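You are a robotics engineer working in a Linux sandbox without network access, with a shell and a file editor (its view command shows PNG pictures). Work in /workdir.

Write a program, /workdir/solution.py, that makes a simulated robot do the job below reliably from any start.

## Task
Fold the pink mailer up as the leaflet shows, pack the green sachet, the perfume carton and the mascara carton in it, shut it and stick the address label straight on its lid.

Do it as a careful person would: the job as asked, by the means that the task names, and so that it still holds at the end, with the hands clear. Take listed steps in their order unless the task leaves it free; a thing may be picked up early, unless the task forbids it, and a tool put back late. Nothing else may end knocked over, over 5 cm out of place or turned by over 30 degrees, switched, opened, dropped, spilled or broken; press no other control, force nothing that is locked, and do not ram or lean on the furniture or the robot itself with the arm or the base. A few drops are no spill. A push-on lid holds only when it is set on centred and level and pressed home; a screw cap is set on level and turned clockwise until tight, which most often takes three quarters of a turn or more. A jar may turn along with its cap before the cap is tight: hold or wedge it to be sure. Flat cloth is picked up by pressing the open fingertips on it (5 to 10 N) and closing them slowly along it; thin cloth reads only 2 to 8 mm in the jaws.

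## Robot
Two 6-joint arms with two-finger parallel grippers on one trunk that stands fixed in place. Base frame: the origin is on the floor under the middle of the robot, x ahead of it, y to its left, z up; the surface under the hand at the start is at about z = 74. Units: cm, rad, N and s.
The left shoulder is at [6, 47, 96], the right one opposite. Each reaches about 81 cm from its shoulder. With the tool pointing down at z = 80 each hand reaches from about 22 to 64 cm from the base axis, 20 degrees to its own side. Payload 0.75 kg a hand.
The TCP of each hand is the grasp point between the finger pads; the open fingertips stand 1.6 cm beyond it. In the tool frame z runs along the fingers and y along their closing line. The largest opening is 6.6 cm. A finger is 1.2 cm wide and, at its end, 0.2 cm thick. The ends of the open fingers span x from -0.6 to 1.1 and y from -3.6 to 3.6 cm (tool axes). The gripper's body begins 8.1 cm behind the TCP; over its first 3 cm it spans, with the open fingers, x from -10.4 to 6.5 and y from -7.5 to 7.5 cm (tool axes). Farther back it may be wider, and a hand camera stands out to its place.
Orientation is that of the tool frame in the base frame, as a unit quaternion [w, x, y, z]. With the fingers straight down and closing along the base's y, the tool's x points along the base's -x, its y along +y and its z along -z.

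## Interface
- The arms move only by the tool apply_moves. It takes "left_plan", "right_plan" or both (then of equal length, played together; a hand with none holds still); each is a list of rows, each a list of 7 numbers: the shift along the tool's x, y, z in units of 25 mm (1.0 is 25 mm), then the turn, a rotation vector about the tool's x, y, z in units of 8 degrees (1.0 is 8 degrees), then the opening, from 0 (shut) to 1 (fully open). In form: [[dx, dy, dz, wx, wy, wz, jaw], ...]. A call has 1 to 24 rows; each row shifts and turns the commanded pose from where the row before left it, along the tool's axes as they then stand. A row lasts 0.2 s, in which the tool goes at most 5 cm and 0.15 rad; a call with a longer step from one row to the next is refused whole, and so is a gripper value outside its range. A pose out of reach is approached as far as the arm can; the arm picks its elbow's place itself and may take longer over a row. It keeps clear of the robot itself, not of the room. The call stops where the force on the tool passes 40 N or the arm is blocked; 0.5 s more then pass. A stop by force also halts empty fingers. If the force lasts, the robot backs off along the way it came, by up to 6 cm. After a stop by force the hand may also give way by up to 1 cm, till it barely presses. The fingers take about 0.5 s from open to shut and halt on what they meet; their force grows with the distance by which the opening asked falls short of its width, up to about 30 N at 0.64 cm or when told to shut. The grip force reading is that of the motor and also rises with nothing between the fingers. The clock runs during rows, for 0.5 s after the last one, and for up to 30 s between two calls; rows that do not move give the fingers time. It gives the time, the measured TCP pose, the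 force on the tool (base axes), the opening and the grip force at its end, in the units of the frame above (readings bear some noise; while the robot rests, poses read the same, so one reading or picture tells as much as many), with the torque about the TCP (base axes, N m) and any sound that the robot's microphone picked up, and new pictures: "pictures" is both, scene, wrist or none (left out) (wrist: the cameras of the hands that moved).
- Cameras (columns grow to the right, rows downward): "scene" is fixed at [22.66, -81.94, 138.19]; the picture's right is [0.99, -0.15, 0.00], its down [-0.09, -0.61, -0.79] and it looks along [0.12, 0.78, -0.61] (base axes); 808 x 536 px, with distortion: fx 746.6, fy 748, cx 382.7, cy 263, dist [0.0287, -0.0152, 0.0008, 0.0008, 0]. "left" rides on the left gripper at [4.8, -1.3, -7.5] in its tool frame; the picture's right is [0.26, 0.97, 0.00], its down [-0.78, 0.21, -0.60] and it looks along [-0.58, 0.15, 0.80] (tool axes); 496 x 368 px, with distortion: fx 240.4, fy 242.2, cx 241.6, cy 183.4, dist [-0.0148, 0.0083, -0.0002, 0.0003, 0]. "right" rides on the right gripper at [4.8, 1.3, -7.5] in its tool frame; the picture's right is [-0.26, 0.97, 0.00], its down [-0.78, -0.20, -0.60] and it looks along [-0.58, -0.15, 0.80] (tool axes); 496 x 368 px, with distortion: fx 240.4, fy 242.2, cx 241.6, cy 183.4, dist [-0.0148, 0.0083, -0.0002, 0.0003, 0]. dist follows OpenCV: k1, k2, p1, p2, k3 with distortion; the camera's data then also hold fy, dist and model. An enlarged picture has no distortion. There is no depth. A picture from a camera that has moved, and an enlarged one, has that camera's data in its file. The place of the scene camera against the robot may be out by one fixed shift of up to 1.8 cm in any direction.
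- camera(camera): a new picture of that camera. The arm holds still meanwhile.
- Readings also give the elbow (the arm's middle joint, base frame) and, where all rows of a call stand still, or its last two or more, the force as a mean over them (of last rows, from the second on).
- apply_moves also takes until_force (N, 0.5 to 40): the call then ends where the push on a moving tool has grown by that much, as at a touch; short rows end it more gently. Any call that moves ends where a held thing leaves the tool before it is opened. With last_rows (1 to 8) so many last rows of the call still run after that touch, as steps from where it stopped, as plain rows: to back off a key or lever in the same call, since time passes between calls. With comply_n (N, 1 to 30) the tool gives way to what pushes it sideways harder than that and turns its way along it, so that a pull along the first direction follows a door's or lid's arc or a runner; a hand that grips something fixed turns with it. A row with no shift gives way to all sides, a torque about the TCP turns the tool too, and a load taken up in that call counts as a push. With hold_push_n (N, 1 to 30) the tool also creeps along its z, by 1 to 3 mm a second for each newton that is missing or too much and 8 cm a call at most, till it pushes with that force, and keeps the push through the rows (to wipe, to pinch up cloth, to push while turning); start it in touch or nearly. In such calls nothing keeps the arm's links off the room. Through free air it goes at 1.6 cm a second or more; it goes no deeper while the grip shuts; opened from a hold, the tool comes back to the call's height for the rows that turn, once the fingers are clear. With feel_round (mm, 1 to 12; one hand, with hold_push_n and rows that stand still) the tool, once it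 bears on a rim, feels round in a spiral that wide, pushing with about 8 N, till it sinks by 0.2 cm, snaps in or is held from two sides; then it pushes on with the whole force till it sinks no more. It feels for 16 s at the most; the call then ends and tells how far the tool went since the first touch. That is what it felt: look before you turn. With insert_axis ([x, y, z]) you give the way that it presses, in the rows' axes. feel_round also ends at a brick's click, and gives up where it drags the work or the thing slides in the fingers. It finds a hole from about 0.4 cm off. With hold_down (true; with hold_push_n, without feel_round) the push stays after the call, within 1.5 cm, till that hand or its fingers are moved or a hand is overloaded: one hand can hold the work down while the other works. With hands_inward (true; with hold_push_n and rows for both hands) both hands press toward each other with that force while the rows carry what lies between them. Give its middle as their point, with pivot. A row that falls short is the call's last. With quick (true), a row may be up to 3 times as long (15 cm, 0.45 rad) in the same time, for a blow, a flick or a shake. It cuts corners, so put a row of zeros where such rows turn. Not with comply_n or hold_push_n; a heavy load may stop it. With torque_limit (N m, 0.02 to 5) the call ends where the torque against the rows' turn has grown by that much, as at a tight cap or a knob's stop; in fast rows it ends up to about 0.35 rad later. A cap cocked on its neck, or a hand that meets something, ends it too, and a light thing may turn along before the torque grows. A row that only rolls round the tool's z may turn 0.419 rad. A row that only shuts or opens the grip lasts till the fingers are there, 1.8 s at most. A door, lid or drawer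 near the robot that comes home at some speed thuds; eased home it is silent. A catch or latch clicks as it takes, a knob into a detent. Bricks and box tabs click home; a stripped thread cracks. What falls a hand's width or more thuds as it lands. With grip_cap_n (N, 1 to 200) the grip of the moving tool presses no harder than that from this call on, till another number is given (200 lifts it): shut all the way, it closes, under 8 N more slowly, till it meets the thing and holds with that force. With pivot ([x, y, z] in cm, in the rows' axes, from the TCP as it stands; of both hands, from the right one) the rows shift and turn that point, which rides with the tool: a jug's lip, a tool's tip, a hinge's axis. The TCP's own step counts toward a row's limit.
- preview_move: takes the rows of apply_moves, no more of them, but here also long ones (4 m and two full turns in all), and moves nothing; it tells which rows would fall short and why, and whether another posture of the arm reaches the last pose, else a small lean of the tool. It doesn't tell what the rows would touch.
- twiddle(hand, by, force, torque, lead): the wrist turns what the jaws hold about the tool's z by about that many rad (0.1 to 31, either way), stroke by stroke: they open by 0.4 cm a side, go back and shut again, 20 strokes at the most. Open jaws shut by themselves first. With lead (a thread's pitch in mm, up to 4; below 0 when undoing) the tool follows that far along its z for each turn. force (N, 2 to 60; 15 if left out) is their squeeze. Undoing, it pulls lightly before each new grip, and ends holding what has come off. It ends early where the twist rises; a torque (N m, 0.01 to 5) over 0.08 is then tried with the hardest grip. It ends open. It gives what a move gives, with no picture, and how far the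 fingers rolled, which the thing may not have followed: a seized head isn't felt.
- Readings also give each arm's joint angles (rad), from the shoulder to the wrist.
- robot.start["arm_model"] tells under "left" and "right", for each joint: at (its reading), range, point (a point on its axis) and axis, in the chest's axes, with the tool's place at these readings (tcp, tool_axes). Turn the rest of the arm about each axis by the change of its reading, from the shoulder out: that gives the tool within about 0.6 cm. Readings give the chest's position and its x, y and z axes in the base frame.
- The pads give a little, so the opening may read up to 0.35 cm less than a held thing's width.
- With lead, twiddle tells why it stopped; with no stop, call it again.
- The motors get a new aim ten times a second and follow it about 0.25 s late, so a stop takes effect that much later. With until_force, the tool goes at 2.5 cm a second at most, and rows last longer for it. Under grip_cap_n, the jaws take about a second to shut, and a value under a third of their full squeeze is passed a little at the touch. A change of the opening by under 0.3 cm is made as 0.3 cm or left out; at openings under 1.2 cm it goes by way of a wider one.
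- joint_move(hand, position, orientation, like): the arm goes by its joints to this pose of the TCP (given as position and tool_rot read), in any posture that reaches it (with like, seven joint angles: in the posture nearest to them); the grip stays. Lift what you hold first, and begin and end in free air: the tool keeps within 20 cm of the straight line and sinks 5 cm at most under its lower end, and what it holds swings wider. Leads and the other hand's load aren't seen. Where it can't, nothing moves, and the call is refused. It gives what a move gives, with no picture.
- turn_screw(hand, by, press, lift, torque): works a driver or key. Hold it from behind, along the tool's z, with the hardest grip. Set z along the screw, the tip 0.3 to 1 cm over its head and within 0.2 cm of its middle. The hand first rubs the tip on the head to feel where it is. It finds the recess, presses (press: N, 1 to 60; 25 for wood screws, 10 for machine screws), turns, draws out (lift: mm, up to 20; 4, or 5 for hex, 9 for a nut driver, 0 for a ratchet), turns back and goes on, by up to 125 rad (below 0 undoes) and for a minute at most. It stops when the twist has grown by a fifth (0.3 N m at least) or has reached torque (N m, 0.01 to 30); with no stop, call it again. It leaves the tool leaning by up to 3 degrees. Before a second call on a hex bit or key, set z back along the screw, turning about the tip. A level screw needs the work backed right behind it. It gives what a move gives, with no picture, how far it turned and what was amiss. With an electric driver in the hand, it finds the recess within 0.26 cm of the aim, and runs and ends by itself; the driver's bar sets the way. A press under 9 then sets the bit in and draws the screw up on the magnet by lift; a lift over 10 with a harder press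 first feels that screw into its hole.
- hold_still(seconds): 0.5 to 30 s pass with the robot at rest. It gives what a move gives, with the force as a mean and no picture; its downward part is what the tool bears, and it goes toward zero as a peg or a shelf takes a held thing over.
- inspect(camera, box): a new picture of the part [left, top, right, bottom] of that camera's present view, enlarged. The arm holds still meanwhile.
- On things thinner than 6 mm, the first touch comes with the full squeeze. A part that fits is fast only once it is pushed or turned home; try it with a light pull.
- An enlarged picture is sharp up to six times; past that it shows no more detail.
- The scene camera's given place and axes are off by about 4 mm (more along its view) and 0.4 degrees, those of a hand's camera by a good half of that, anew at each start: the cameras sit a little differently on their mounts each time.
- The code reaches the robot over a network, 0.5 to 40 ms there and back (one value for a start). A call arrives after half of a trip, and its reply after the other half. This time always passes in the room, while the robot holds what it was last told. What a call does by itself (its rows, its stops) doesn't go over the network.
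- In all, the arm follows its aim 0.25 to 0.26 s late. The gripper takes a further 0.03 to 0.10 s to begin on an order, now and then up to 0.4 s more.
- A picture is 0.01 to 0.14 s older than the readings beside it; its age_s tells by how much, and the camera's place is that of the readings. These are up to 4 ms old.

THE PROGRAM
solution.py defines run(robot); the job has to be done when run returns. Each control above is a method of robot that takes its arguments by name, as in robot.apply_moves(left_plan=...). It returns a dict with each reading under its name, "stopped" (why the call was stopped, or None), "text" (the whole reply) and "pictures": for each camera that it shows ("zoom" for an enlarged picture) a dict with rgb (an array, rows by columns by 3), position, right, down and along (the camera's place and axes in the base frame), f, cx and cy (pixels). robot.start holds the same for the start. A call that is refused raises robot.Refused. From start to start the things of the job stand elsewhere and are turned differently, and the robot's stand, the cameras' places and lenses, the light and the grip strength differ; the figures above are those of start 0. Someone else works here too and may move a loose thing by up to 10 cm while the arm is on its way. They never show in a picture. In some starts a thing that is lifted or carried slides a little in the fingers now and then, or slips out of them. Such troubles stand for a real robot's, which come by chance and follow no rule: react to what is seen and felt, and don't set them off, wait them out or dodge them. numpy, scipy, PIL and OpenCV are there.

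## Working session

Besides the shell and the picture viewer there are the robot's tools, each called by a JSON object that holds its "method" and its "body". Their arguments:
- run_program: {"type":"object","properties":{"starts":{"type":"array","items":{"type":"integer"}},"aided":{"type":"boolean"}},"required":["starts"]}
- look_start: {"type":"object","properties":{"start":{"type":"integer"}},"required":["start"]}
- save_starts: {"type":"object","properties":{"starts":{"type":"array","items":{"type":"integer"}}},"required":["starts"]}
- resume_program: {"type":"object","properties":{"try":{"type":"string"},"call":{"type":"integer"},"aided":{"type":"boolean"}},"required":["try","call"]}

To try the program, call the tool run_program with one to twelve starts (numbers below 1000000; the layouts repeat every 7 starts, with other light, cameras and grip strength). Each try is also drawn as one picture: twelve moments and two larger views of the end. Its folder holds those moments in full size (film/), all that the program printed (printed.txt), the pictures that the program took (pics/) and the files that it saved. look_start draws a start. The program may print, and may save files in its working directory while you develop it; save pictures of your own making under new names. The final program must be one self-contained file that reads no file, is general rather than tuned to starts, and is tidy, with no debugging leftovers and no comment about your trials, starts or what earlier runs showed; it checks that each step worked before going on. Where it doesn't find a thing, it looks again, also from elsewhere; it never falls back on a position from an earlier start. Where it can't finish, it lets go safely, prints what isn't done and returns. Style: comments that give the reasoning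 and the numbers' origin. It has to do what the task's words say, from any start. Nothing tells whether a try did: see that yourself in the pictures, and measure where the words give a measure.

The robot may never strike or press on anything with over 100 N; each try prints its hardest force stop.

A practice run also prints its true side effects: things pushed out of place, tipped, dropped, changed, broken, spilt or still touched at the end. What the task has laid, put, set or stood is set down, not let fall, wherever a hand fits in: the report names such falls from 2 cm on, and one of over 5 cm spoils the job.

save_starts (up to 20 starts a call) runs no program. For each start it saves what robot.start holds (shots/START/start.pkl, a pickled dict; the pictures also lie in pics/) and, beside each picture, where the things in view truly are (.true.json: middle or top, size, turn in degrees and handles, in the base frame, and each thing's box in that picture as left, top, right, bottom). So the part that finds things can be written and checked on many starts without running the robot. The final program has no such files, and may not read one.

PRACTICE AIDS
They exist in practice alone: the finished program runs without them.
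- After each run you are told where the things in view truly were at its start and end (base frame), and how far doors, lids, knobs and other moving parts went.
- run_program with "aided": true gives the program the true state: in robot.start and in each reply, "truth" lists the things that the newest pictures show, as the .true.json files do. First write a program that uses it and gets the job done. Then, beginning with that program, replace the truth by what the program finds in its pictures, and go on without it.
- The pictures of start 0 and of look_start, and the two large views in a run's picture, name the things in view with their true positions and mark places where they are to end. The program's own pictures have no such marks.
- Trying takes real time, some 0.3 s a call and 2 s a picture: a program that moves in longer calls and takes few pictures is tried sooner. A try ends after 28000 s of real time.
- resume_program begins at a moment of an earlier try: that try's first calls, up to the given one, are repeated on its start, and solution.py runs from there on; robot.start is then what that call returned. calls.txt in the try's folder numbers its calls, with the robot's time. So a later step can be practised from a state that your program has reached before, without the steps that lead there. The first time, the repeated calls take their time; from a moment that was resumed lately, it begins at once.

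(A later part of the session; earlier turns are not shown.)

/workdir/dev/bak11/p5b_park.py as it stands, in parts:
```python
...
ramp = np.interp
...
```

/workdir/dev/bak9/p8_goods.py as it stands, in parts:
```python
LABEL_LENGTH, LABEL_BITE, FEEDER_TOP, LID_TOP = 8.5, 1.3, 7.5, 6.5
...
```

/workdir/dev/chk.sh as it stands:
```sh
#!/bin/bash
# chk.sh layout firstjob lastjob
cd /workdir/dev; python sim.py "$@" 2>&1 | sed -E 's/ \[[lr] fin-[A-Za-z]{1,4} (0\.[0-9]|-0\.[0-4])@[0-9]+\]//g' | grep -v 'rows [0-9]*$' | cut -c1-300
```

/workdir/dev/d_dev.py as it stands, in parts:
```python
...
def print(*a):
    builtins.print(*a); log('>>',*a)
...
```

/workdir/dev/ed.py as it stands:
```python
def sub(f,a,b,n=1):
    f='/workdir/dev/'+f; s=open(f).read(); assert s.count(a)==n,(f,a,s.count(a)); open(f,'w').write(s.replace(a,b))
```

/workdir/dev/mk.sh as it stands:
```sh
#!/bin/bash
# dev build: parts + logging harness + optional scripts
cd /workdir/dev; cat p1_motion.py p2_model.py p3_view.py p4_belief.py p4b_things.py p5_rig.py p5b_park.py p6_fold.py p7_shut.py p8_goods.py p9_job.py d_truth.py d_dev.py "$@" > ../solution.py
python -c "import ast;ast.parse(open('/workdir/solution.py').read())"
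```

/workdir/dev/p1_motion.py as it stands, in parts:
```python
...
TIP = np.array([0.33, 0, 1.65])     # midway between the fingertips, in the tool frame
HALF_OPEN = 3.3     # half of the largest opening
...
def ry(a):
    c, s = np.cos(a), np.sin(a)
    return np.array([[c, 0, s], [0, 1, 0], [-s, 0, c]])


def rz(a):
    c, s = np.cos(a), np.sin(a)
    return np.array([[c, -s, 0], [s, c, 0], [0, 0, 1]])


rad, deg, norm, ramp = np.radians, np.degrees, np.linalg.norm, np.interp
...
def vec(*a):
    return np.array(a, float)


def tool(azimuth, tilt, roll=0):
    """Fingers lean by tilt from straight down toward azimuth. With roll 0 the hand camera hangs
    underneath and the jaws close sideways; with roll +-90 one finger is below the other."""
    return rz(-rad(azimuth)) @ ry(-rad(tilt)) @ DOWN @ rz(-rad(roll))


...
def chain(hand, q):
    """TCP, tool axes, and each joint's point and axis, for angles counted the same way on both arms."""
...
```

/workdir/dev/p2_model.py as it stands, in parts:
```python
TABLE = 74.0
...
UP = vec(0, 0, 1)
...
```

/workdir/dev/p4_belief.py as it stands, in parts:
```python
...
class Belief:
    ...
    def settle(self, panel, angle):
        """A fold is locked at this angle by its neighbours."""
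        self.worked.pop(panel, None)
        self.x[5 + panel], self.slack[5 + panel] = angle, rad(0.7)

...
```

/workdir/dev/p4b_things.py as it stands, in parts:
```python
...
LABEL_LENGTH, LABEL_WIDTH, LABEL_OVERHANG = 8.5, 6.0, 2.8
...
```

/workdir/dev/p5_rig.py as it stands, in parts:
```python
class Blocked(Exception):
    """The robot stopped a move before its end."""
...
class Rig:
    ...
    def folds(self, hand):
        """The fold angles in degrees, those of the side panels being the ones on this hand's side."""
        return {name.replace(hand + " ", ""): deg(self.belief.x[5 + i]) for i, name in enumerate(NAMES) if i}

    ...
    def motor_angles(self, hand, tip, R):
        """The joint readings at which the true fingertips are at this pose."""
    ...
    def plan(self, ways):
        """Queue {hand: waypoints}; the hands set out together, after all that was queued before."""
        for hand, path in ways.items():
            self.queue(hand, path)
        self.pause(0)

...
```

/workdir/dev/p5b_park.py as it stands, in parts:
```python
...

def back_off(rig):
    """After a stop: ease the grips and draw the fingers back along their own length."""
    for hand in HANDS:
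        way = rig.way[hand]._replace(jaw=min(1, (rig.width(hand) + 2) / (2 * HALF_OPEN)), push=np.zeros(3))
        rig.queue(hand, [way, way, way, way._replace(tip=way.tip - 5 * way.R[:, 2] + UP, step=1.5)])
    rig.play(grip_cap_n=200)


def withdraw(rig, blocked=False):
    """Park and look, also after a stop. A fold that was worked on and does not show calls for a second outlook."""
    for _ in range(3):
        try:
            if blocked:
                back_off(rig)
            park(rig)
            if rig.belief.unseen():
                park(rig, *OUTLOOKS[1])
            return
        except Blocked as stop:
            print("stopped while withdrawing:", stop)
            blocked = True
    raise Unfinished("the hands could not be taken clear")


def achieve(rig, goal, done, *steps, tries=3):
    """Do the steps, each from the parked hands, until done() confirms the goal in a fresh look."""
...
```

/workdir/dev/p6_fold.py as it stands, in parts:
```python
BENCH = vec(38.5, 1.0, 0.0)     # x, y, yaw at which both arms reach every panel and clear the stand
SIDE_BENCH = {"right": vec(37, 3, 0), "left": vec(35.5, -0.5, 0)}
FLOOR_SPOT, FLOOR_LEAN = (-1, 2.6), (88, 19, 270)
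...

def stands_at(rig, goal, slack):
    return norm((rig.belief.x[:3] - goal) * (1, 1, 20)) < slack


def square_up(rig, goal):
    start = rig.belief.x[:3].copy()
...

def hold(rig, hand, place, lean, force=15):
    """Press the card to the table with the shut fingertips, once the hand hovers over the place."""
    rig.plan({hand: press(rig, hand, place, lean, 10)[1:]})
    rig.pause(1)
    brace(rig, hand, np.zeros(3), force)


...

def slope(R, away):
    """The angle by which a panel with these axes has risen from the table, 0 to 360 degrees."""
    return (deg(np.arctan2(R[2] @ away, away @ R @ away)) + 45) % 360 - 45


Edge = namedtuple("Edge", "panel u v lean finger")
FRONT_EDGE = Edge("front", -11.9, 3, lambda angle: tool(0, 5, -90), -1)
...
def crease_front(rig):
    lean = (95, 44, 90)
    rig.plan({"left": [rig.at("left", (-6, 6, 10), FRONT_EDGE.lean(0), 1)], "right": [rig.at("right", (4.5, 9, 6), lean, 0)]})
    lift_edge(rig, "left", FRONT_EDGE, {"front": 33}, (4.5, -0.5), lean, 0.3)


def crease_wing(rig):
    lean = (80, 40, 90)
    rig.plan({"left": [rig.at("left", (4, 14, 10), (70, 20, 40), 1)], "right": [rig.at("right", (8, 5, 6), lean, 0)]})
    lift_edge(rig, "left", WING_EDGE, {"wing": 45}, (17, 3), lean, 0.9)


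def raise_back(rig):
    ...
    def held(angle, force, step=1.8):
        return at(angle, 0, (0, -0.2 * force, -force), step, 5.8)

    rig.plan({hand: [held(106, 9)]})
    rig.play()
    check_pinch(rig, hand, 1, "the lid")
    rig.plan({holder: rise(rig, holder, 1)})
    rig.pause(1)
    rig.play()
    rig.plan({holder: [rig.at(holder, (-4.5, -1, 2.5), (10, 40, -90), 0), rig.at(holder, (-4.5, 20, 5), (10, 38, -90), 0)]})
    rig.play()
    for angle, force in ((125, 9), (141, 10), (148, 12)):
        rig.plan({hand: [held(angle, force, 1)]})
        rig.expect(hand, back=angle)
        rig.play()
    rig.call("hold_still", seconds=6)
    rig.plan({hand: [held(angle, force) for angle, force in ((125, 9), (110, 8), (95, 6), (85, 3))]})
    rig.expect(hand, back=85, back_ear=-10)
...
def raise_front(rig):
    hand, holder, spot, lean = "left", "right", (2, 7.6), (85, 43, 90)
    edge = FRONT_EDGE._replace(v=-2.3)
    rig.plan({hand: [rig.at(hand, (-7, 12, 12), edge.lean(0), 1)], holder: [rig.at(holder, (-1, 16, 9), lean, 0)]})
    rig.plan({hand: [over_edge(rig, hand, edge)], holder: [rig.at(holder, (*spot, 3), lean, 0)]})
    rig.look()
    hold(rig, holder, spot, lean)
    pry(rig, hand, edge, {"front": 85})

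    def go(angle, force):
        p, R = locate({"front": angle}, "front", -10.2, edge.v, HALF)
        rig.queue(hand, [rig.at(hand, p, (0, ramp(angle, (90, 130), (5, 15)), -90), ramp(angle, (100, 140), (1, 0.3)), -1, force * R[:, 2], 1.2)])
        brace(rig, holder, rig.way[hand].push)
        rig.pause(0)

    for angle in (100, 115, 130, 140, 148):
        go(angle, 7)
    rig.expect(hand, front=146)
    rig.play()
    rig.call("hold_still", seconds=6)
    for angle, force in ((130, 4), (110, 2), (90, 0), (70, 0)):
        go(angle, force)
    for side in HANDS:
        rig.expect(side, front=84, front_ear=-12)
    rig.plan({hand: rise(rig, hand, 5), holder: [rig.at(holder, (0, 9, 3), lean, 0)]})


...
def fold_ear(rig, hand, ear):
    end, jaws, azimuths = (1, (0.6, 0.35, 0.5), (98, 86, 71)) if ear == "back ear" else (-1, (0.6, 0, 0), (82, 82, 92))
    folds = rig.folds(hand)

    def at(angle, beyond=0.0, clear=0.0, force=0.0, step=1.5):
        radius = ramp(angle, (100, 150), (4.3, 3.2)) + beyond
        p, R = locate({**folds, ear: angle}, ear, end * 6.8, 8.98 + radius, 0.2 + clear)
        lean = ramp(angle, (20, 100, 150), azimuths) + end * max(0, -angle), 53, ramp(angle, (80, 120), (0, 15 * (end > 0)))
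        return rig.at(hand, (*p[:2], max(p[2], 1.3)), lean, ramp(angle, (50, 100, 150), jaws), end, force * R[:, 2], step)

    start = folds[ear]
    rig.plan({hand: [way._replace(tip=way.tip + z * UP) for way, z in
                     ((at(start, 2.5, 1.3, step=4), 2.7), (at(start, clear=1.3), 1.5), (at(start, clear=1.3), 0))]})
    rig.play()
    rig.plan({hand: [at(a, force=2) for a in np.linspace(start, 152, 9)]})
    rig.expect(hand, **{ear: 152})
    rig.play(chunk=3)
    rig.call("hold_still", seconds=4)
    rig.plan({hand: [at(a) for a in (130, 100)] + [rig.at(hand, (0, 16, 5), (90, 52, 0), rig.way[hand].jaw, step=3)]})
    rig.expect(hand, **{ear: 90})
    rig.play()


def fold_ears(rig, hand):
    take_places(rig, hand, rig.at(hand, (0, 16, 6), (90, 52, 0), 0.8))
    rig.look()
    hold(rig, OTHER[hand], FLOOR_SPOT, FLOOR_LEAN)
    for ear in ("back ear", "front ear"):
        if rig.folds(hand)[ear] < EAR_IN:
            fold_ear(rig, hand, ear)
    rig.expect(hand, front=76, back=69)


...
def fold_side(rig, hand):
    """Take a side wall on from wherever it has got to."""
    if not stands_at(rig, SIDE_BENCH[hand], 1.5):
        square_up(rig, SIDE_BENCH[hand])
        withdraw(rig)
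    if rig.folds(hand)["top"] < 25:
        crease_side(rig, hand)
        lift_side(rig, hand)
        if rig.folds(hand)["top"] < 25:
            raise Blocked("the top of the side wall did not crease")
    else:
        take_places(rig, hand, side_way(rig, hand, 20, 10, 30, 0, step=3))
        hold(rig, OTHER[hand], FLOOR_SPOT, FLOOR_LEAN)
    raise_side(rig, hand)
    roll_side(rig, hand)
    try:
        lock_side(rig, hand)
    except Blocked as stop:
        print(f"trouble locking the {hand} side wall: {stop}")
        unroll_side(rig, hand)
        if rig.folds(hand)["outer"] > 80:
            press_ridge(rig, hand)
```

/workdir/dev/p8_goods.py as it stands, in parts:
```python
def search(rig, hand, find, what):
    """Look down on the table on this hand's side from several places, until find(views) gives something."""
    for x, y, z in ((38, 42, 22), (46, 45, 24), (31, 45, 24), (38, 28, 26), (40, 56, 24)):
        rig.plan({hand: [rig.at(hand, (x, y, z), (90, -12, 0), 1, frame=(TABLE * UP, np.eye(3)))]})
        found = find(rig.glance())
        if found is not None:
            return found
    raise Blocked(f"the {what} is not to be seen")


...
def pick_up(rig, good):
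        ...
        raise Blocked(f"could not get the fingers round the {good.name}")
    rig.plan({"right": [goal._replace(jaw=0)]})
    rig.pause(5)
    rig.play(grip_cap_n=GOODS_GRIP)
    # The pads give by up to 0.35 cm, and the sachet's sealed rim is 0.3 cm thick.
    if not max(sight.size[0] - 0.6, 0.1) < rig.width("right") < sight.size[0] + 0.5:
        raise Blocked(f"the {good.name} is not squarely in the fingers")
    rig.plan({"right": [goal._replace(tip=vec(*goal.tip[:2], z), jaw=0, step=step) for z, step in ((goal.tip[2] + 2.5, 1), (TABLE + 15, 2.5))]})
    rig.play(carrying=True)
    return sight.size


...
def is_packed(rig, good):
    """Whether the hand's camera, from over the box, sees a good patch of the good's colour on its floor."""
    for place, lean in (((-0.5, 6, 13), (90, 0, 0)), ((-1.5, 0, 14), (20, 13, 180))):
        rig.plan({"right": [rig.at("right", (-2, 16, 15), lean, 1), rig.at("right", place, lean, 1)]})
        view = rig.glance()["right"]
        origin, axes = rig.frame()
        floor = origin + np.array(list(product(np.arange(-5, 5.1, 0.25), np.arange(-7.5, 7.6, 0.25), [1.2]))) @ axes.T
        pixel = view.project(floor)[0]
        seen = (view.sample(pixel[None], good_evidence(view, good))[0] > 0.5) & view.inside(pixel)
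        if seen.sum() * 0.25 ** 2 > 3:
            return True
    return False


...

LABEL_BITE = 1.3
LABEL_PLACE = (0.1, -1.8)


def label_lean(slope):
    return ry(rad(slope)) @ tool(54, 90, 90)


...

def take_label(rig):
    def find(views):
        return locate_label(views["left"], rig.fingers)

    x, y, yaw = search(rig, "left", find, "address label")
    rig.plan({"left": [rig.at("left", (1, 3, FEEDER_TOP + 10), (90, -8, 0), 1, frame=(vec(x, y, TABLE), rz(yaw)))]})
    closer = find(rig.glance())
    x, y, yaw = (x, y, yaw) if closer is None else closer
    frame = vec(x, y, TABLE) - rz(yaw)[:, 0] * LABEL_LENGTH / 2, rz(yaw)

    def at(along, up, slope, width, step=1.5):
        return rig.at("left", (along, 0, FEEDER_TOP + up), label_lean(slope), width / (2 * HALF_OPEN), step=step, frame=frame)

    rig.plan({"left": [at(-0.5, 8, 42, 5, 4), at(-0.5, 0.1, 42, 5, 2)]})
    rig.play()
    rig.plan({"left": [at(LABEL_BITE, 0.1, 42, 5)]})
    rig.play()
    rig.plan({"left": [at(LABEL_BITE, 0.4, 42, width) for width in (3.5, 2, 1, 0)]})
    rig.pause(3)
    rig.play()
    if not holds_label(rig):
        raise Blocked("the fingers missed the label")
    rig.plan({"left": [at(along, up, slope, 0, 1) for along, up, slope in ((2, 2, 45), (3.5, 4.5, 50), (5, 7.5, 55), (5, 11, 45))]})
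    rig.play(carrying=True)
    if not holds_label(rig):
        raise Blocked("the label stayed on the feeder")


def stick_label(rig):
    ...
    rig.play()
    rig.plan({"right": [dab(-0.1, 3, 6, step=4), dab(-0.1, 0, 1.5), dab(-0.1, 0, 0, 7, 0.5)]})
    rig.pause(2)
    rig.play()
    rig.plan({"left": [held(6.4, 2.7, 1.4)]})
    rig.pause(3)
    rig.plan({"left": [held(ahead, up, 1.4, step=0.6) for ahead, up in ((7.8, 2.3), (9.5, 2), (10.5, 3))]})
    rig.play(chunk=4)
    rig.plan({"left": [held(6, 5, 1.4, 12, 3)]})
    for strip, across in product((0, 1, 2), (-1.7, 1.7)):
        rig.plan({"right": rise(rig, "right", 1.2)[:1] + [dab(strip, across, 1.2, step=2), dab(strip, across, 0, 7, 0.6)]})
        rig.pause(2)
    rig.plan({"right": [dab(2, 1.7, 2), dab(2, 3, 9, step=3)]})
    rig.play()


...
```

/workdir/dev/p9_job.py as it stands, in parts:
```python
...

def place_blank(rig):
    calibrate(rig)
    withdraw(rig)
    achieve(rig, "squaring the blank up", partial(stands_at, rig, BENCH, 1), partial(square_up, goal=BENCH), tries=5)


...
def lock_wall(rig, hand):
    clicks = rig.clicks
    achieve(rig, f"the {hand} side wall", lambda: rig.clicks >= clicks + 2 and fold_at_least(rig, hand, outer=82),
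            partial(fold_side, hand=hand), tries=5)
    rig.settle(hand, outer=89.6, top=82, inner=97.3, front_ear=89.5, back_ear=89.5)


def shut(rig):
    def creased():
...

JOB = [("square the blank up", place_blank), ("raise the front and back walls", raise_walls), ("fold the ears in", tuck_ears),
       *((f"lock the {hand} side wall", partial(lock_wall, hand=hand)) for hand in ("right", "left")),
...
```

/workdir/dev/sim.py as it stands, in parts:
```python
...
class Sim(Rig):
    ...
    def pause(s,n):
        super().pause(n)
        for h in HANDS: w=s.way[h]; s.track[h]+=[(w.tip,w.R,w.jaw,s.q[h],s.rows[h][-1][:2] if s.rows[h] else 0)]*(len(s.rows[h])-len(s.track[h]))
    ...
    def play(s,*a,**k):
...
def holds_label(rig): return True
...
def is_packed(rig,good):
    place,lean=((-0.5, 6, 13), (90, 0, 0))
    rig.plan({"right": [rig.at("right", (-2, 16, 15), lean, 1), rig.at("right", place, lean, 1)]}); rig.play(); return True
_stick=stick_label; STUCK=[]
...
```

```bash
cd /workdir/runs; for s in 110 111 112 113 114 115 116; do echo -n "$s: "; awk '/ (square_up|park|lift_edge|raise_back|raise_front|fold_ear|straighten|crease_side|lock_side|lay_sachet|grip_flap|shut_lid|stick_label)/ && /\|/ {split($3,a,"<"); n=split($0,b,"|"); if (a[1]!=last || a[1]=="park") {if(a[1]=="park") printf "(%s) ", substr(b[n],2,16); else printf "%s ", a[1]}; last=a[1]}' 065_start$s/log.txt | cut -c1-900; echo; done
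```

```text
110: (36.6 3.9 -32.6) (36.6 3.2 -20.4) (38.4 1.1 -1.1) (38.4 1.1 -1.1) lift_edge (38.5 0.6 -1.9) lift_edge (38.6 1.3 -5.4) raise_back (39.9 0.3 -1.3) (39.9 0.3 -1.3) raise_front (40.5 0.0 -7.7) (40.5 0.0 -7.7) (40.5 0.0 -7.7) fold_ears fold_ear (40.5 -0.1 -7.6) fold_ears fold_ear (40.4 0.0 -7.6) straighten (40.4 0.1 -7.6) (40.4 0.1 -7.6) (37.0 3.0 -1.3) (37.0 3.0 -1.1) lift_edge lock_side (37.1 4.0 2.7) (36.3 0.8 1.6) (36.0 -0.4 1.1) (36.0 -0.4 1.1) lift_edge (35.7 -0.4 1.9) lift_edge lock_side (36.1 -1.9 -1.5) lay_sachet (36.7 -1.6 -5.5 <) (37.0 0.5 -4.6) (37.4 2.5 -3.0) grip_flap (36.6 2.7 -8.9) (36.6 2.7 -8.9) shut_lid (36.3 2.8 -17.4) stick_label (36.3 2.8 -17.4) (36.3 2.8 -17.4) 

111: (35.6 2.8 -12.8) (38.1 1.3 -0.8) (38.1 1.1 -0.4) lift_edge (38.6 0.9 -1.7) lift_edge (38.7 1.1 -3.8) raise_back (39.1 3.5 0.2) (39.1 3.5 0.2) lift_edge (38.9 3.5 -0.5) raise_back (40.6 3.0 4.7) (40.6 3.0 4.7) raise_front (41.5 2.5 -2.9) (41.5 2.6 -3.0) fold_ears fold_ear (41.5 2.5 -2.9) fold_ears fold_ear (41.5 2.4 -2.9) fold_ears fold_ear (41.5 2.4 -2.9) 

112: (34.6 -5.7 30.9) (35.5 -4.1 25.6) (38.0 0.6 4.6) (38.0 0.6 4.6) (38.6 1.6 -0.5) (38.6 1.6 -0.5) lift_edge (38.9 1.5 -0.5) lift_edge (39.1 1.8 -2.3) raise_back (40.3 1.6 3.0) (40.1 1.6 2.9) raise_front (40.0 1.2 -0.5) (40.0 1.2 -0.5) fold_ears fold_ear (39.9 1.2 -0.4) fold_ears fold_ear (39.8 1.1 -0.3) fold_ears fold_ear (39.8 1.1 -0.4) straighten (39.8 1.2 -0.3) (39.8 1.2 -0.4) (36.9 3.2 0.0) (36.9 3.2 0.0) lift_edge lock_side (37.1 4.5 4.1) (36.2 1.1 1.4) (35.9 -0.0 0.5) (35.9 -0.0 0.5) lift_edge lock_side (35.8 -1.3 -3.1) lay_sachet (36.0 1.2 -1.8) (36.3 3.6 -0.9) (36.5 6.1 0.5) grip_flap (36.7 3.4 -8.9) (36.7 3.4 -8.9) shut_lid (36.8 3.3 -17.1) (36.8 3.3 -17.1) 

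113: (35.1 -4.4 29.8) (35.6 -2.9 22.0) (37.7 0.2 3.0) (37.7 0.2 3.0) (38.1 1.3 -0.7) (38.1 1.3 -0.7) lift_edge (38.3 1.1 -0.7) lift_edge (38.6 1.6 -3.0) raise_back (39.8 1.0 1.4) (39.8 1.0 1.4) raise_front (39.9 0.8 -2.6) (39.9 0.8 -2.6) fold_ears fold_ear (39.9 0.6 -2.5) fold_ears fold_ear (39.9 0.6 -2.4) straighten (39.8 0.7 -2.5) (39.8 0.7 -2.5) (36.4 2.9 -0.7) (36.4 2.9 -0.7) lift_edge lock_side (36.6 3.7 1.8) (35.5 -0.2 0.9) (35.4 -0.3 1.1) (35.4 -0.3 1.1) lift_edge lock_side (35.7 -1.8 -2.4) lay_sachet (35.8 0.7 -1.3) (35.9 3.1 -0.0) (36.1 5.5 1.4) grip_flap (36.5 3.2 -8.0) (36.5 3.2 -8.0) shut_lid (36.4 3.2 -17.2) (36.4 3.2 -17.2) stick_label (36.4 3.2 -17.2) (36.4 3.2 -17.2) 

114: (37.0 -1.5 5.1) (38.1 0.7 0.2) (38.1 0.7 0.2) lift_edge (38.2 0.7 0.2) lift_edge (38.4 1.0 -1.1) raise_back (39.6 0.5 3.3) (39.6 0.5 3.3) raise_front (39.6 0.2 -1.2) (39.6 0.2 -1.2) fold_ears fold_ear (39.6 0.2 -1.3) fold_ears fold_ear (39.5 0.2 -1.3) straighten (39.4 0.4 -1.1) (39.4 0.4 -1.1) (36.6 2.6 -1.4) (36.6 2.6 -1.3) lift_edge lock_side (37.0 4.1 2.5) (36.1 0.7 0.7) (35.7 -0.6 0.5) (35.7 -0.6 0.5) lift_edge lock_side (35.7 -1.9 -3.1) lay_sachet (35.8 0.1 -2.2) (36.1 2.6 -1.0) (36.4 4.8 0.6) grip_flap (36.3 3.0 -8.6) (36.3 3.0 -8.6) shut_lid (35.9 2.9 -15.8) stick_label (35.9 2.9 -15.8) (35.9 2.9 -15.8) 

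115: (35.9 -0.2 5.6) (38.7 0.8 1.1) (38.7 0.8 1.1) lift_edge (38.9 0.8 1.1) lift_edge (39.0 1.0 -0.5) raise_back (40.4 0.8 4.0) (40.4 0.8 4.0) raise_front (40.3 0.5 0.0) (40.3 0.5 0.0) fold_ears fold_ear (40.3 0.5 0.0) fold_ears fold_ear (40.3 0.6 -0.2) straighten (40.3 0.6 -0.2) (40.3 0.6 -0.2) (36.7 2.9 -1.1) (36.7 2.9 -1.1) lift_edge lock_side (37.2 3.6 2.9) (35.9 -0.3 -0.2) (35.8 -0.5 -0.2) (35.8 -0.5 -0.2) lift_edge lock_side (35.9 -1.7 -5.1) (35.9 -1.7 -5.1) (36.1 1.1 -3.5) (36.1 1.0 -3.3) (36.3 3.6 -1.3) (36.3 3.6 -1.2) (36.4 6.7 0.5) (36.4 6.7 0.6) (36.2 10.0 1.3) 

116: (35.2 2.4 23.4) (36.4 0.8 11.4) (38.6 0.4 3.8) (38.6 0.4 3.8) (38.5 0.8 -0.7) (38.5 0.8 -0.7) lift_edge (38.7 0.6 -0.9) lift_edge (39.0 1.0 -2.3) raise_back (40.7 0.2 2.5) (40.7 0.2 2.5) raise_front (40.8 -0.1 -0.7) (40.8 -0.1 -0.7) fold_ears fold_ear (40.9 -0.1 -0.5) fold_ears fold_ear (40.7 0.1 -0.5) straighten (40.7 0.2 -0.5) (40.7 0.2 -0.5) (37.2 2.7 -0.3) (37.2 2.7 -0.4) lift_edge lock_side (37.7 3.8 4.7) (36.8 0.7 1.6) (36.4 -0.5 0.7) (36.4 -0.5 0.7) lift_edge lock_side (36.4 -1.6 -1.6) lay_sachet (36.5 0.7 -0.6) (36.7 3.1 0.8) (36.8 5.3 2.2) grip_flap (37.0 2.8 -7.7) (37.0 2.8 -7.7) shut_lid (36.2 2.7 -16.0) stick_label (36.2 2.7 -16.0) (36.2 2.7 -16.0) 
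```

```bash
cd /workdir/dev; cat > _e.py <<'EOF'
from ed import sub
# search poses
sub('p8_goods.py','((38, 42, 22), (46, 45, 24), (31, 45, 24), (38, 28, 26), (40, 56, 24))','((38.5, 36, 26), (46, 42, 24), (31, 42, 24), (38, 26, 26), (40, 52, 24))')
# is_packed
sub('p8_goods.py','((-0.5, 6, 13), (90, 0, 0)), ((-1.5, 0, 14), (20, 13, 180))','((-3, 6, 15), (90, 0, 0)), ((-2.5, 0, 15), (20, 13, 180))')
sub('p8_goods.py','rig.at("right", (-2, 16, 15), lean, 1)','rig.at("right", (-3, 16, 15), lean, 1)')
# label
sub('p8_goods.py','''LABEL_BITE = 1.3
''','')
sub('p8_goods.py','tool(54, 90, 90)','tool(62, 90, 90)')
s=open('p8_goods.py').read()
a=s.index('    frame = vec(x, y, TABLE) - rz(yaw)[:, 0] * LABEL_LENGTH / 2'); b=s.index('    if not holds_label(rig):\n        raise Blocked("the fingers missed')
c=s.index('    rig.plan({"left": [at(along, up, slope, 0, 1)'); d=s.index('    rig.play(carrying=True)\n    if not holds_label(rig):\n        raise Blocked("the label stayed')
s=s[:a]+'''    frame = vec(x, y, TABLE + FEEDER_TOP) - rz(yaw)[:, 0] * (LABEL_LENGTH / 2 - LABEL_OVERHANG), rz(yaw)      # at the feeder's edge

    def at(ahead, up, slope, width=0.0, finger=0, step=1.5):
        return rig.at("left", (ahead, 0, up), label_lean(slope), width / (2 * HALF_OPEN), finger, step=step, frame=frame)

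    def rail(slope):
        way = at(-4.2, -1.8, slope, 6.6, 1)
        return min((way.tip + way.R @ (vec(*corner) - TIP))[0] for corner in product((-3.6, 2.5), (-7.5, 7.5), [-10.3]))

    slope = 46 if rail(46) > STAND_FRONT + 1.5 else 60
    below, (ahead, _, up) = ramp(slope, (46, 60), (1.8, 1.3)), ry(rad(slope)) @ vec(-1.38, 0, -0.7)
    rig.plan({"left": [at(-4.2, 7, slope, 6.6, 1, 4), at(-4.2, -below, slope, 6.6, 1, 2)]})
    rig.play()
    rig.plan({"left": [at(-3.1, -below, slope, 5, 1)] + [at(ahead, up, slope, width) for width in (3.5, 2, 1, 0)]})
    rig.pause(3)
    rig.play()
'''+s[b:c]+'''    rig.plan({"left": [at(ahead, up, max(slope, steep), step=1) for ahead, up, steep in ((-0.8, 2, 46), (0.7, 4.5, 50), (2.2, 7.5, 55))]
              + [at(2.2, 11, 45, step=1)]})
'''+s[d:]
s=s.replace('LABEL_PLACE = (0.1, -1.8)','LABEL_PLACE = (0.1, -1.8)\nSTAND_FRONT = 17.5')
open('p8_goods.py','w').write(s)
# back_off
sub('p5b_park.py','''def back_off(rig):
    """After a stop: ease the grips and draw the fingers back along their own length."""''','''def back_off(rig, upward):
    """After a stop: ease the grips and draw the fingers back along their own length, or else straight up."""''')
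sub('p5b_park.py','way._replace(tip=way.tip - 5 * way.R[:, 2] + UP, step=1.5)','way._replace(tip=way.tip + UP + (4 * UP if upward else -5 * way.R[:, 2]), step=1.5)')
sub('p5b_park.py','''    for _ in range(3):
        try:
            if blocked:
                back_off(rig)
''','''    for stops in range(blocked, 5):
        try:
            if stops:
                back_off(rig, upward=stops % 2 == 0)
''')
sub('p5b_park.py','''            print("stopped while withdrawing:", stop)
            blocked = True
''','''            print("stopped while withdrawing:", stop)
''')
# benches
sub('p6_fold.py','''SIDE_BENCH =''','''BACK_BENCH = vec(37, 1.5, rad(2))
SIDE_BENCH =''')
sub('p6_fold.py','''def stands_at(rig, goal, slack):
    return norm((rig.belief.x[:3] - goal) * (1, 1, 20)) < slack


''','')
sub('p6_fold.py','''def hold(rig, hand, place, lean, force=15):''','''def bring_to(rig, goal, slack):
    """Drag the mailer until it stands within slack (cm; 3 degrees count as one) of a bench."""
    for _ in range(6):
        if norm((rig.belief.x[:3] - goal) * (1, 1, 20)) < slack:
            return
        square_up(rig, goal)
        withdraw(rig)
    raise Blocked("the mailer would not be moved")


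def hold(rig, hand, place, lean, force=15):''')
sub('p6_fold.py','''    if not stands_at(rig, SIDE_BENCH[hand], 1.5):
        square_up(rig, SIDE_BENCH[hand])
        withdraw(rig)
''','''    bring_to(rig, SIDE_BENCH[hand], 1.5)
''')
sub('p6_fold.py','''    lean = (95, 44, 90)
''','''    lean = (95, 44, 90)
    bring_to(rig, BENCH, 1)
''')
sub('p6_fold.py','''    lean = (80, 40, 90)
''','''    lean = (80, 40, 90)
    bring_to(rig, BACK_BENCH, 1.2)
''')
sub('p6_fold.py','''    edge = FRONT_EDGE._replace(v=-2.3)
''','''    edge = FRONT_EDGE._replace(v=-2.3)
    bring_to(rig, BENCH, 1.2)
''')
sub('p6_fold.py','''def fold_ears(rig, hand):
''','''def fold_ears(rig, hand):
    bring_to(rig, BENCH, 2)
''')
sub('p6_fold.py','''def slope(R, away):
    """The angle by which a panel with these axes has risen from the table, 0 to 360 degrees."""
    return (deg(np.arctan2(R[2] @ away, away @ R @ away)) + 45) % 360 - 45


''','')
sub('p6_fold.py','(4.3, 3.2))','(3.8, 3.2))')
sub('p6_fold.py','    start = folds[ear]\n','    start = max(folds[ear] - 30, -14)\n')
sub('p9_job.py','''    achieve(rig, "squaring the blank up", partial(stands_at, rig, BENCH, 1), partial(square_up, goal=BENCH), tries=5)
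''','')
sub('p9_job.py','place_blank','find_blank',2)
sub('p9_job.py','"square the blank up"','"find the blank"')
sub('p9_job.py','''    rig.settle(hand, outer=89.6, top=82, inner=97.3, front_ear=89.5, back_ear=89.5)
''','''    rig.settle(hand, outer=89.6, top=82, inner=97.3, front_ear=89.5, back_ear=89.5)
    if hand == "left":
        rig.settle(hand, front=89, back=89)
''')
EOF
python _e.py; cat sim.py; grep -h "LOOK" /workdir/runs/065_start11[034]/log.txt | tail -60 | grep -o " [FB] [0-9]*/[0-9]*" | tr '\n' ' '
```

```text
"""offline check: python dev/sim.py script.py [layout] ; prints reach, singularity and clearances of every play()"""
import sys,json,glob
for f in ('p1_motion','p2_model','p3_view','p4_belief','p4b_things','p5_rig','p5b_park','p6_fold','p7_shut','p8_goods','p9_job','d_truth'): exec(compile(open(f'/workdir/dev/{f}.py').read(),f,'exec'))
def boxes(jaw):
    B={'rail':((-3.6,-7.5,-10.3),(2.5,7.5,-7.5)),'cube':((2.5,-2.4,-9.2),(6.2,2.4,-6.8)),'brkt':((-11.5,-2.5,-14),(-6.5,2.5,-9.5)),'arm':((-6.5,-1.5,-15),(-3,1.5,-12)),'motor':((-3.3,-3.3,-22),(3.3,3.3,-10))}
    for s in(1,-1):
        for z0,z1,hx,y in((-1.5,-.3,1.15,1.25),(-2.8,-1.5,1.5,1.75),(-4,-2.8,1.9,2.15),(-7.5,-4,2.5,2.5)):
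            a,b=sorted((s*(3.3*jaw+.2),s*(3.3*jaw+y))); B[f'fin{s}{z0}']=((.2-hx,a,z0),(.2+hx,b,z1))
    return B
def cloud(lo,hi,d=1.0): return np.array(list(product(*[np.linspace(a,b,max(2,int((b-a)/d)+1)) for a,b in zip(lo,hi)])))
def sdf(P,lo,hi):
    q=np.abs(P-(vec(*lo)+hi)/2)-(vec(*hi)-lo)/2; return (norm(np.maximum(q,0),axis=1)+np.minimum(q.max(1),0)).min()
GRID=[]
for o,(n,off) in zip(OUTLINE,SIDES):
    g=cloud(o.min(0),o.max(0),.6); g=g[(g@n.T>=off-.02).all(1)]; GRID.append(np.r_[np.unique(g,axis=0),o])
OBS={'stand':cloud((10,-50,80),(17.5,50,83.3),2),'block':cloud((26,-40,76.4),(54,-26.5,76.4),2),'cartons':cloud((29,-39,78.1),(44,-28,78.1),1.5),'sachet':cloud((45,-37,76),(51,-29,82.4),1.5),'feeder':cloud((31,32,74),(54,46,81.5),2),'leaflet':cloud((66,-20,74),(66,20,74),2)}
SHORT={n:(n[0].upper() if n[0] in 'lr' and ' ' in n else '')+{'front':'F','back':'B','lid':'Lid','flap':'Flap','outer':'o','top':'t','inner':'i','front ear':'fe','back ear':'be','wing':'w','floor':''}[n.split(' ',1)[1] if ' ' in n else n] for n in NAMES}
class Fake:
    class Refused(Exception): pass
    def __init__(s): s.start=pickle.load(open(f'/workdir/shots/{LAY}/start.pkl','rb'))
LIM=float(os.environ.get("LIM",.8)); LAY=int(sys.argv[1]); FIRST=int(sys.argv[2]) if len(sys.argv)>2 else 0; LAST=int(sys.argv[3]) if len(sys.argv)>3 else 99
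TRUTH={t['name']:t for f in glob.glob(f'/workdir/shots/{LAY}/pics/*.true.json') for t in (lambda d:d if isinstance(d,list) else d['things'])(json.load(open(f)))}
class Sim(Rig):
    fake=0
    def __init__(s,robot):
        s.track={h:[] for h in HANDS}; s.t=0; s.way={}; super().__init__(robot)
        m=TRUTH['pink mailer']; s.belief.x[:3]=*m['centre'][:2],rad(m['yaw']+90)
    def pose(s,h): return (s.way[h].tip,s.way[h].R) if h in s.way else super().pose(h)
    def width(s,h): return s.fake
    def add_row(s,h,tip,R,jaw,push):
        super().add_row(h,tip,R,jaw,push); s.track[h]+=[(tip,R,jaw,s.q[h],s.rows[h][-1][:2])]*(len(s.rows[h])-len(s.track[h]))
    def pause(s,n):
        super().pause(n)
        for h in HANDS: w=s.way[h]; s.track[h]+=[(w.tip,w.R,w.jaw,s.q[h],s.rows[h][-1][:2] if s.rows[h] else 0)]*(len(s.rows[h])-len(s.track[h]))
    def call(s,name,**k): s.t+=k.get('seconds',0); return {'stopped':None,'text':''}
    def look(s,**k): s.play(); s.t+=1; s.belief.worked={}
    def glance(s,**k): s.play(); s.t+=1; return {'left':None,'right':None,'scene':None}
    def play(s,*a,**k):
        s.pause(0)
        n=len(s.rows['left']); s.t+=n*.2+.5*np.ceil(n/24); R,t=placed(s.belief.x[BOX]); before=getattr(s,'shape',s.belief.x[BOX].copy()); s.shape=s.belief.x[BOX].copy()
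        out={}
        def note(key,d,i):
            if d<out.get(key,(9,))[0]: out[key]=(d,i)
        for i in sorted(set(list(range(0,n,2))+[n-1])) if n and not s.quiet else []:
            for h in HANDS:
                tip,A,jaw,q,C=s.track[h][i]; p=tip-A@TIP; Bx=boxes(jaw); loc=lambda P:(P-p)@A
                note(h[0]+' q5',abs(q[4])*3,i); note(h[0]+' q2',(1.2-q[1])*30,i); note(h[0]+' reach',60-norm(p-HAND*A[:,2]-SHOULDER[h])-1,i); note(h[0]+' q46',(3.03-max(abs(q[3]),abs(q[5])))*6,i)
                if i: note(h[0]+' qdot',3-10*abs(q-s.track[h][i-1][3]).max()+1,i)
                o=HANDS[h=='left']; t2,A2,j2,_,C2=s.track[o][i]; other=np.concatenate([cloud(*b,2) for b in boxes(j2).values()])@A2.T+t2-A2@TIP
                oc=((other-t2+A2@TIP)@A2@C2[1].T+C2[0]-C[0])@C[1]
                for nm,(lo,hi) in Bx.items():
                    nm=nm[:3] if nm[:3]=='fin' else nm
                    note(f'{h[0]} {nm}-table',(cloud(lo,hi,99)@A.T+p)[:,2].min()-74+(.6 if nm=='fin' else 0),i)
                    if h=='left': note(f'l {nm}-other',sdf(loc(other),lo,hi),i); note(f'l {nm}-cmd',sdf(oc,lo,hi)-.5,i)
                    for on,P in OBS.items(): note(f'{h[0]} {nm}-{on}',sdf(loc(P),lo,hi),i)
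                    if i==n-1 or s.whole:
                        for j in range(17):
                            if abs(R[j,2,2])<.999 or t[j,2]>75: note(f'{h[0]} {nm}-{SHORT[NAMES[j]]}',sdf(loc(GRID[j]@R[j].T+t[j]),lo,hi)-.15,i)
        fr=sys._getframe(1); fr=fr.f_back if fr.f_code.co_name in('look','glance') else fr
        if any(d<LIM for d,i in out.values()): print(f'{fr.f_code.co_name}:{fr.f_lineno}<{fr.f_back.f_code.co_name} rows {n}',' '.join(f'[{k} {d:.1f}@{i}]' for k,(d,i) in out.items() if d<LIM))
        if n: s.command={h:s.rows[h][-1][:2] for h in HANDS}
        s.jaw={h:s.way[h].jaw for h in HANDS}
        s.rows={h:[] for h in HANDS}; s.track={h:[] for h in HANDS}
    whole=True
def calibrate(rig):
    for place, lean in CALIBRATION_POSES:
        rig.plan({hand: [rig.at(hand, place, lean, 1, frame=(rig.frame()[0], np.eye(3)))] for hand in HANDS}); rig.play()
def check_pinch(*a): pass
def holds_label(rig): return True
def locate_good(views,good,shapes=None):
    t=TRUTH[good.name]; size,level=good.shapes[0]; RIG.fake=size[0]
    return Sight(vec(*t['centre'][:2],74+level+size[2]),rad((t['yaw']+45)%90-45),size)
def locate_label(*a):
    t=TRUTH['address label']; return vec(*t['centre'][:2],rad(t['yaw']+90))
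def is_packed(rig,good):
    place,lean=((-0.5, 6, 13), (90, 0, 0))
    rig.plan({"right": [rig.at("right", (-2, 16, 15), lean, 1), rig.at("right", place, lean, 1)]}); rig.play(); return True
_stick=stick_label; STUCK=[]
def stick_label(rig): _stick(rig); STUCK.append(1)
def label_on_lid(rig): return vec(0,0,0) if STUCK else None
_lock=lock_side
def lock_side(rig,hand):
    c=rig.clicks; play=rig.play
    def p(*a,**k):
        if k.get('grip_cap_n')==9 and not (FAIL and hand=='right'): rig.clicks+=2
        play(*a,**k)
    rig.play=p
    try: _lock(rig,hand)
    finally: del rig.play
FAIL=len(sys.argv)>4
_unroll=unroll_side; _ridge=press_ridge
def unroll_side(rig,hand): _unroll(rig,hand); rig.expect(hand,outer=90,top=72,inner=108)
def press_ridge(rig,hand): _ridge(rig,hand); rig.clicks+=2
if os.environ.get('EXTRA'):
    log=print; exec(open(os.environ['EXTRA']).read().replace("int(os.getcwd().split('start')[-1])",'LAY'))
RIG=Sim(Fake())
for i,(name,step) in enumerate(JOB):
    if i>LAST: break
    Sim.quiet=i<FIRST
    step(RIG); print('==',i,name,'t %.0f'%RIG.t)
 B 84/90  F 87/147  B 87/92  B 84/92  B 87/84  B 88/84  F 93/89 
```

```bash
cd /workdir/dev; python - <<'EOF'
from ed import sub
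sub('sim.py','''    place,lean=((-0.5, 6, 13), (90, 0, 0))
    rig.plan({"right": [rig.at("right", (-2, 16, 15), lean, 1), rig.at("right", place, lean, 1)]}); rig.play(); return True''','''    for place,lean in eval(re.search(r'for place, lean in (.*):\\n        rig.plan\\(\\{"right": \\[rig.at\\("right", \\(-3',open('/workdir/dev/p8_goods.py').read())[1]):
        rig.plan({"right": [rig.at("right", (-3, 16, 15), lean, 1), rig.at("right", place, lean, 1)]}); rig.play()
    return True''')
sub('p9_job.py','''    if hand == "left":
        rig.settle(hand, front=89, back=89)
''','''    if hand == "left":
        rig.settle(hand, front=89.5, back=89.5)
''')
EOF
(./chk.sh 0 0 2 > _a.txt &  ./chk.sh 0 5 9 > _b.txt; wait); cat _a.txt _b.txt | cut -c1-260
```

```text
== 0 find the blank t 13
pry:115<lift_edge rows 4 [l rail-cmd 0.4@2]
raise_back:198<achieve rows 19 [l fin-table 0.7@18] [l fin-Lw -0.8@18] [r rail-F 0.7@8]
raise_back:201<achieve rows 18 [r rail-F 0.7@0] [l fin-Lw -0.9@10]
raise_back:209<achieve rows 10 [l rail-Lw 0.5@9] [l fin-other 0.7@2] [l fin-Lw -1.0@6] [r rail-F 0.7@0]
raise_back:213<achieve rows 4 [l rail-cmd 0.2@3] [l rail-Lw 0.5@0] [l fin-Lw -0.6@0]
raise_back:215<achieve rows 8 [l rail-Lw 0.5@0] [l fin-Lw -0.6@0]
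raise_back:219<achieve rows 4 [l rail-Lw 0.5@3] [l fin-Lw -1.0@3]
raise_back:219<achieve rows 4 [l rail-Lw 0.5@2] [l fin-Lid -0.5@2] [l fin-Lw -1.0@3]
raise_back:219<achieve rows 2 [l q46 0.5@1] [l rail-Lw 0.6@0] [l fin-Lid -0.5@0] [l fin-Lw -1.3@1]
raise_back:224<achieve rows 11 [l rail-Lw 0.4@10] [l fin-Lw -1.3@8]
park:31<withdraw rows 32 [l rail-Lw 0.4@0]
pry:111<raise_front rows 9 [r rail-Rw 0.7@4]
pry:115<raise_front rows 4 [l brkt-cmd 0.6@3] [r rail-Rw 0.7@2]
pry:125<raise_front rows 17 [l brkt-cmd 0.3@0] [r rail-Rw 0.7@6]
raise_front:250<achieve rows 5 [l brkt-cmd 0.6@4] [r rail-Rw 0.7@0]
park:31<withdraw rows 29 [r rail-Rw 0.7@0]
== 1 raise the front and back walls t 160
fold_ear:285<fold_ears rows 12 [l rail-Lw 0.3@11] [l brkt-Lw 0.3@11]
fold_ear:289<fold_ears rows 6 [l rail-Lw 0.6@0] [l brkt-Lw 0.7@0] [l fin-Lbe -0.6@0]
fold_ear:282<fold_ears rows 7 [l q46 0.0@6]
fold_ear:285<fold_ears rows 13 [l q46 0.1@0]
fold_ear:289<fold_ears rows 6 [l fin-Lfe -0.5@0]
fold_ear:289<fold_ears rows 6 [r fin-Rbe -0.5@0]
fold_ear:282<fold_ears rows 8 [r q46 0.1@7]
fold_ear:285<fold_ears rows 13 [r q46 0.2@0]
fold_ear:289<fold_ears rows 6 [r fin-Rfe -0.5@0]
straighten:318<achieve rows 21 [r fin-Rw -0.6@16] [r rail-Flap 0.3@14]
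park:31<withdraw rows 30 [r fin-Rw -0.6@0]
== 2 fold the ears in t 251
== 0 find the blank t 13
== 1 raise the front and back walls t 160
== 2 fold the ears in t 251
== 3 lock the right side wall t 338
== 4 lock the left side wall t 427
pick_up:37<pack rows 4 [r fin-sachet 0.5@3]
pick_up:52<pack rows 6 [r fin-sachet 0.5@0]
lay_sachet:78<pack rows 14 [r cube-Lid 0.4@8] [r cube-Flap 0.3@8]
lay_sachet:83<pack rows 17 [r cube-Lid 0.3@14]
is_packed:77<pack_good rows 21 [r rail-Flap 0.8@12] [r cube-Lid 0.3@0] [r cube-Flap 0.4@4]
== 5 pack the green sachet t 465
pick_up:37<pack rows 4 [r fin-cartons 0.5@3]
pick_up:52<pack rows 6 [r fin-cartons 0.5@0]
== 6 pack the perfume carton t 501
pick_up:37<pack rows 4 [r fin-cartons 0.6@3]
pick_up:52<pack rows 6 [r fin-cartons 0.5@0]
lay_flat:96<pack rows 13 [r cube-Lid 0.7@10]
lay_flat:100<pack rows 8 [r cube-Lid 0.7@2]
== 7 pack the mascara carton t 538
squeeze_wing:46<crease_top rows 7 [r brkt-sachet 0.6@6]
squeeze_wing:50<crease_top rows 14 [r brkt-sachet 0.6@0]
crease_flap:26<crease_top rows 18 [l fin-Flap -0.5@16] [l rail-F 0.2@17] [l rail-Lt 0.6@17] [l rail-Li 0.6@17] [l motor-stand 0.4@17]
crease_flap:32<crease_top rows 44 [l fin-Flap -0.7@4]
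crease_lid:66<crease_top rows 10 [l fin-Lid -0.5@6] [l fin-Lw -0.5@8] [r fin-Lid -0.5@6] [r fin-Rw -0.5@8]
crease_lid:74<crease_top rows 4 [l rail-Lo 0.5@0] [l rail-Lt 0.7@0] [l cube-Flap -0.3@0] [l fin-Lid -0.7@2] [l fin-Lw -0.8@2] [r fin-Lid -0.5@2] [r fin-Rw -0.5@2]
== 8 shut the mailer t 624
take_label:185<stick_label rows 8 [l fin-feeder -0.1@2]
take_label:190<stick_label rows 13 [l fin-feeder 0.3@0]
stick_label:211<stick_label rows 12 [l rail-F 0.0@8] [l rail-Lid 0.5@8] [l rail-Flap 0.6@8] [l rail-Lo 0.5@8] [l rail-Lt 0.3@8] [l rail-Li 0.3@8] [l rail-Lfe 0.5@8]
stick_label:214<stick_label rows 12 [l rail-F 0.0@0] [l rail-Lid 0.5@0] [l rail-Flap 0.6@0] [l rail-Lo 0.5@0] [l rail-Lt 0.3@0] [l rail-Li 0.3@0] [l rail-Lfe 0.5@0]
stick_label:218<stick_label rows 13 [l rail-F 0.2@0] [l rail-Lid 0.7@0] [l rail-Flap 0.8@0] [l rail-Lo 0.6@0] [l rail-Lt 0.4@0] [l rail-Li 0.4@0] [l rail-Lfe 0.6@0]
the label lies at u, v = 0.0, 0.0 cm on the lid, turned by 0 degrees
== 9 stick the label on t 672
```

```bash
cd /workdir/dev; cat > _e.py <<'EOF'
from ed import sub
sub('p8_goods.py','tool(62, 90, 90)','tool(54, 90, 90)')
sub('p8_goods.py','STAND_FRONT = 17.5','''STAND_EDGE = vec(17.5, 83.3)      # x and z of the stand's upper front edge
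RAIL = np.array(list(product((-3.6, 2.5), (-7.5, 7.5), (-7.5, -10.3))))       # corners of the fingers' rail, in the tool frame''')
s=open('p8_goods.py').read()
a=s.index('    def rail(slope):'); b=s.index('    below, (ahead')
s=s[:a]+'''    slope = next((slope for slope in (44, 52) if clears_stand(rig, "left", at(-4.2, -1.8, slope, 6.6, 1))), 60)
'''+s[b:]
s=s.replace('def take_label(rig):','''def clears_stand(rig, hand, way):
    """The robot keeps 1.5 cm from its stand, going by its motors' readings; the true pose has to clear it too."""
    poses = (way.tip - way.R @ TIP, way.R), chain(hand, rig.motor_angles(hand, way.tip, way.R))[:2]
    corners = np.concatenate([p + RAIL @ R.T for p, R in poses])
    return norm(np.maximum(corners[:, ::2] - STAND_EDGE, 0), axis=1).min() > 1.9


def take_label(rig):''').replace('ramp(slope, (46, 60), (1.8, 1.3))','ramp(slope, (44, 60), (1.8, 1.3))').replace('((-0.8, 2, 46), (0.7','((-0.8, 2, 45), (0.7')
open('p8_goods.py','w').write(s)
EOF
python _e.py; LIM=2.2 python sim.py 0 0 9 | grep -o "^[a-z_]*:[0-9]*\|\[[lr] [a-z]*-stand [^]]*\]\|\[[lr] reach [^]]*\]" | awk '/^[a-z]/{h=$0;next}{print h,$0}' | tr '\n' ';' | cut -c1-3000
```

```text
calibrate:67 [l reach 1.8@0];pry:111 [r reach 2.2@4];pry:115 [r reach 2.2@0];pry:125 [r reach 2.2@0];lift_edge:147 [r reach 2.2@0];raise_back:215 [r rail-stand 1.4@2];raise_back:219 [r rail-stand 2.0@0];raise_back:219 [r rail-stand 2.0@0];raise_back:219 [r rail-stand 2.0@0];raise_back:224 [r rail-stand 2.0@0];park:31 [r rail-stand 2.0@0];crease_flap:26 [l motor-stand 0.4@17];crease_flap:32 [l motor-stand 1.4@0];shut_lid:112 [l reach 1.4@10];shut_lid:116 [l rail-stand 2.2@2];stick_label:222 [l rail-stand 1.4@12];
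```

```bash
cd /workdir/dev; cat > _e.py <<'EOF'
from ed import sub
sub('p6_fold.py','vec(37, 1.5, rad(2))','vec(37.3, 1.5, rad(2))')
sub('p6_fold.py','(-4.5, -1, 2.5), (10, 40, -90), 0), rig.at(holder, (-4.5, 20, 5), (10, 38, -90), 0)','(-4.5, -1, 2.5), (10, 37, -90), 0), rig.at(holder, (-4.5, 20, 5), (10, 33, -90), 0)')
sub('p6_fold.py','"left": vec(35.5, -0.5, 0)','"left": vec(36, -0.5, 0)')
sub('p8_goods.py','held(6, 5, 1.4, 12, 3)','held(6, 7, 1.4, 12, 3)')
EOF
python _e.py; LIM=2.2 python sim.py 0 0 9 > _a.txt; grep -o "^[a-z_]*:[0-9]*\|\[[lr] [a-z]*-stand [^]]*\]\|\[[lr] reach [^]]*\]" _a.txt | awk '/^[a-z]/{h=$0;next}{print h,$0}' | tr '\n' ';' | cut -c1-3000; echo; grep "raise_back:2\(15\|19\)" _a.txt | grep -o "\[r [^]]*\]\|\[l [a-z]*-\(cmd\|other\)[^]]*\]" | tr '\n' ' '; ./mk.sh
```

```text
calibrate:67 [l reach 1.8@0];lift_edge:147 [r reach 2.1@18];pry:111 [r reach 1.9@4];pry:115 [r reach 1.9@0];pry:125 [r reach 1.9@0];lift_edge:147 [r reach 1.9@0];park:31 [r reach 2.0@2];raise_back:215 [r rail-stand 2.2@4];crease_flap:26 [l motor-stand 0.8@17];crease_flap:32 [l motor-stand 1.4@0];shut_lid:112 [l reach 1.4@10];shut_lid:116 [l rail-stand 2.2@2];stick_label:222 [l rail-stand 1.4@12];

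[l rail-cmd 2.1@0] [r q5 1.3@7] [r rail-stand 2.2@4] [r q5 1.3@0] [r q5 1.3@0] [r brkt-Flap 2.1@0] [r q5 1.3@0] 
```

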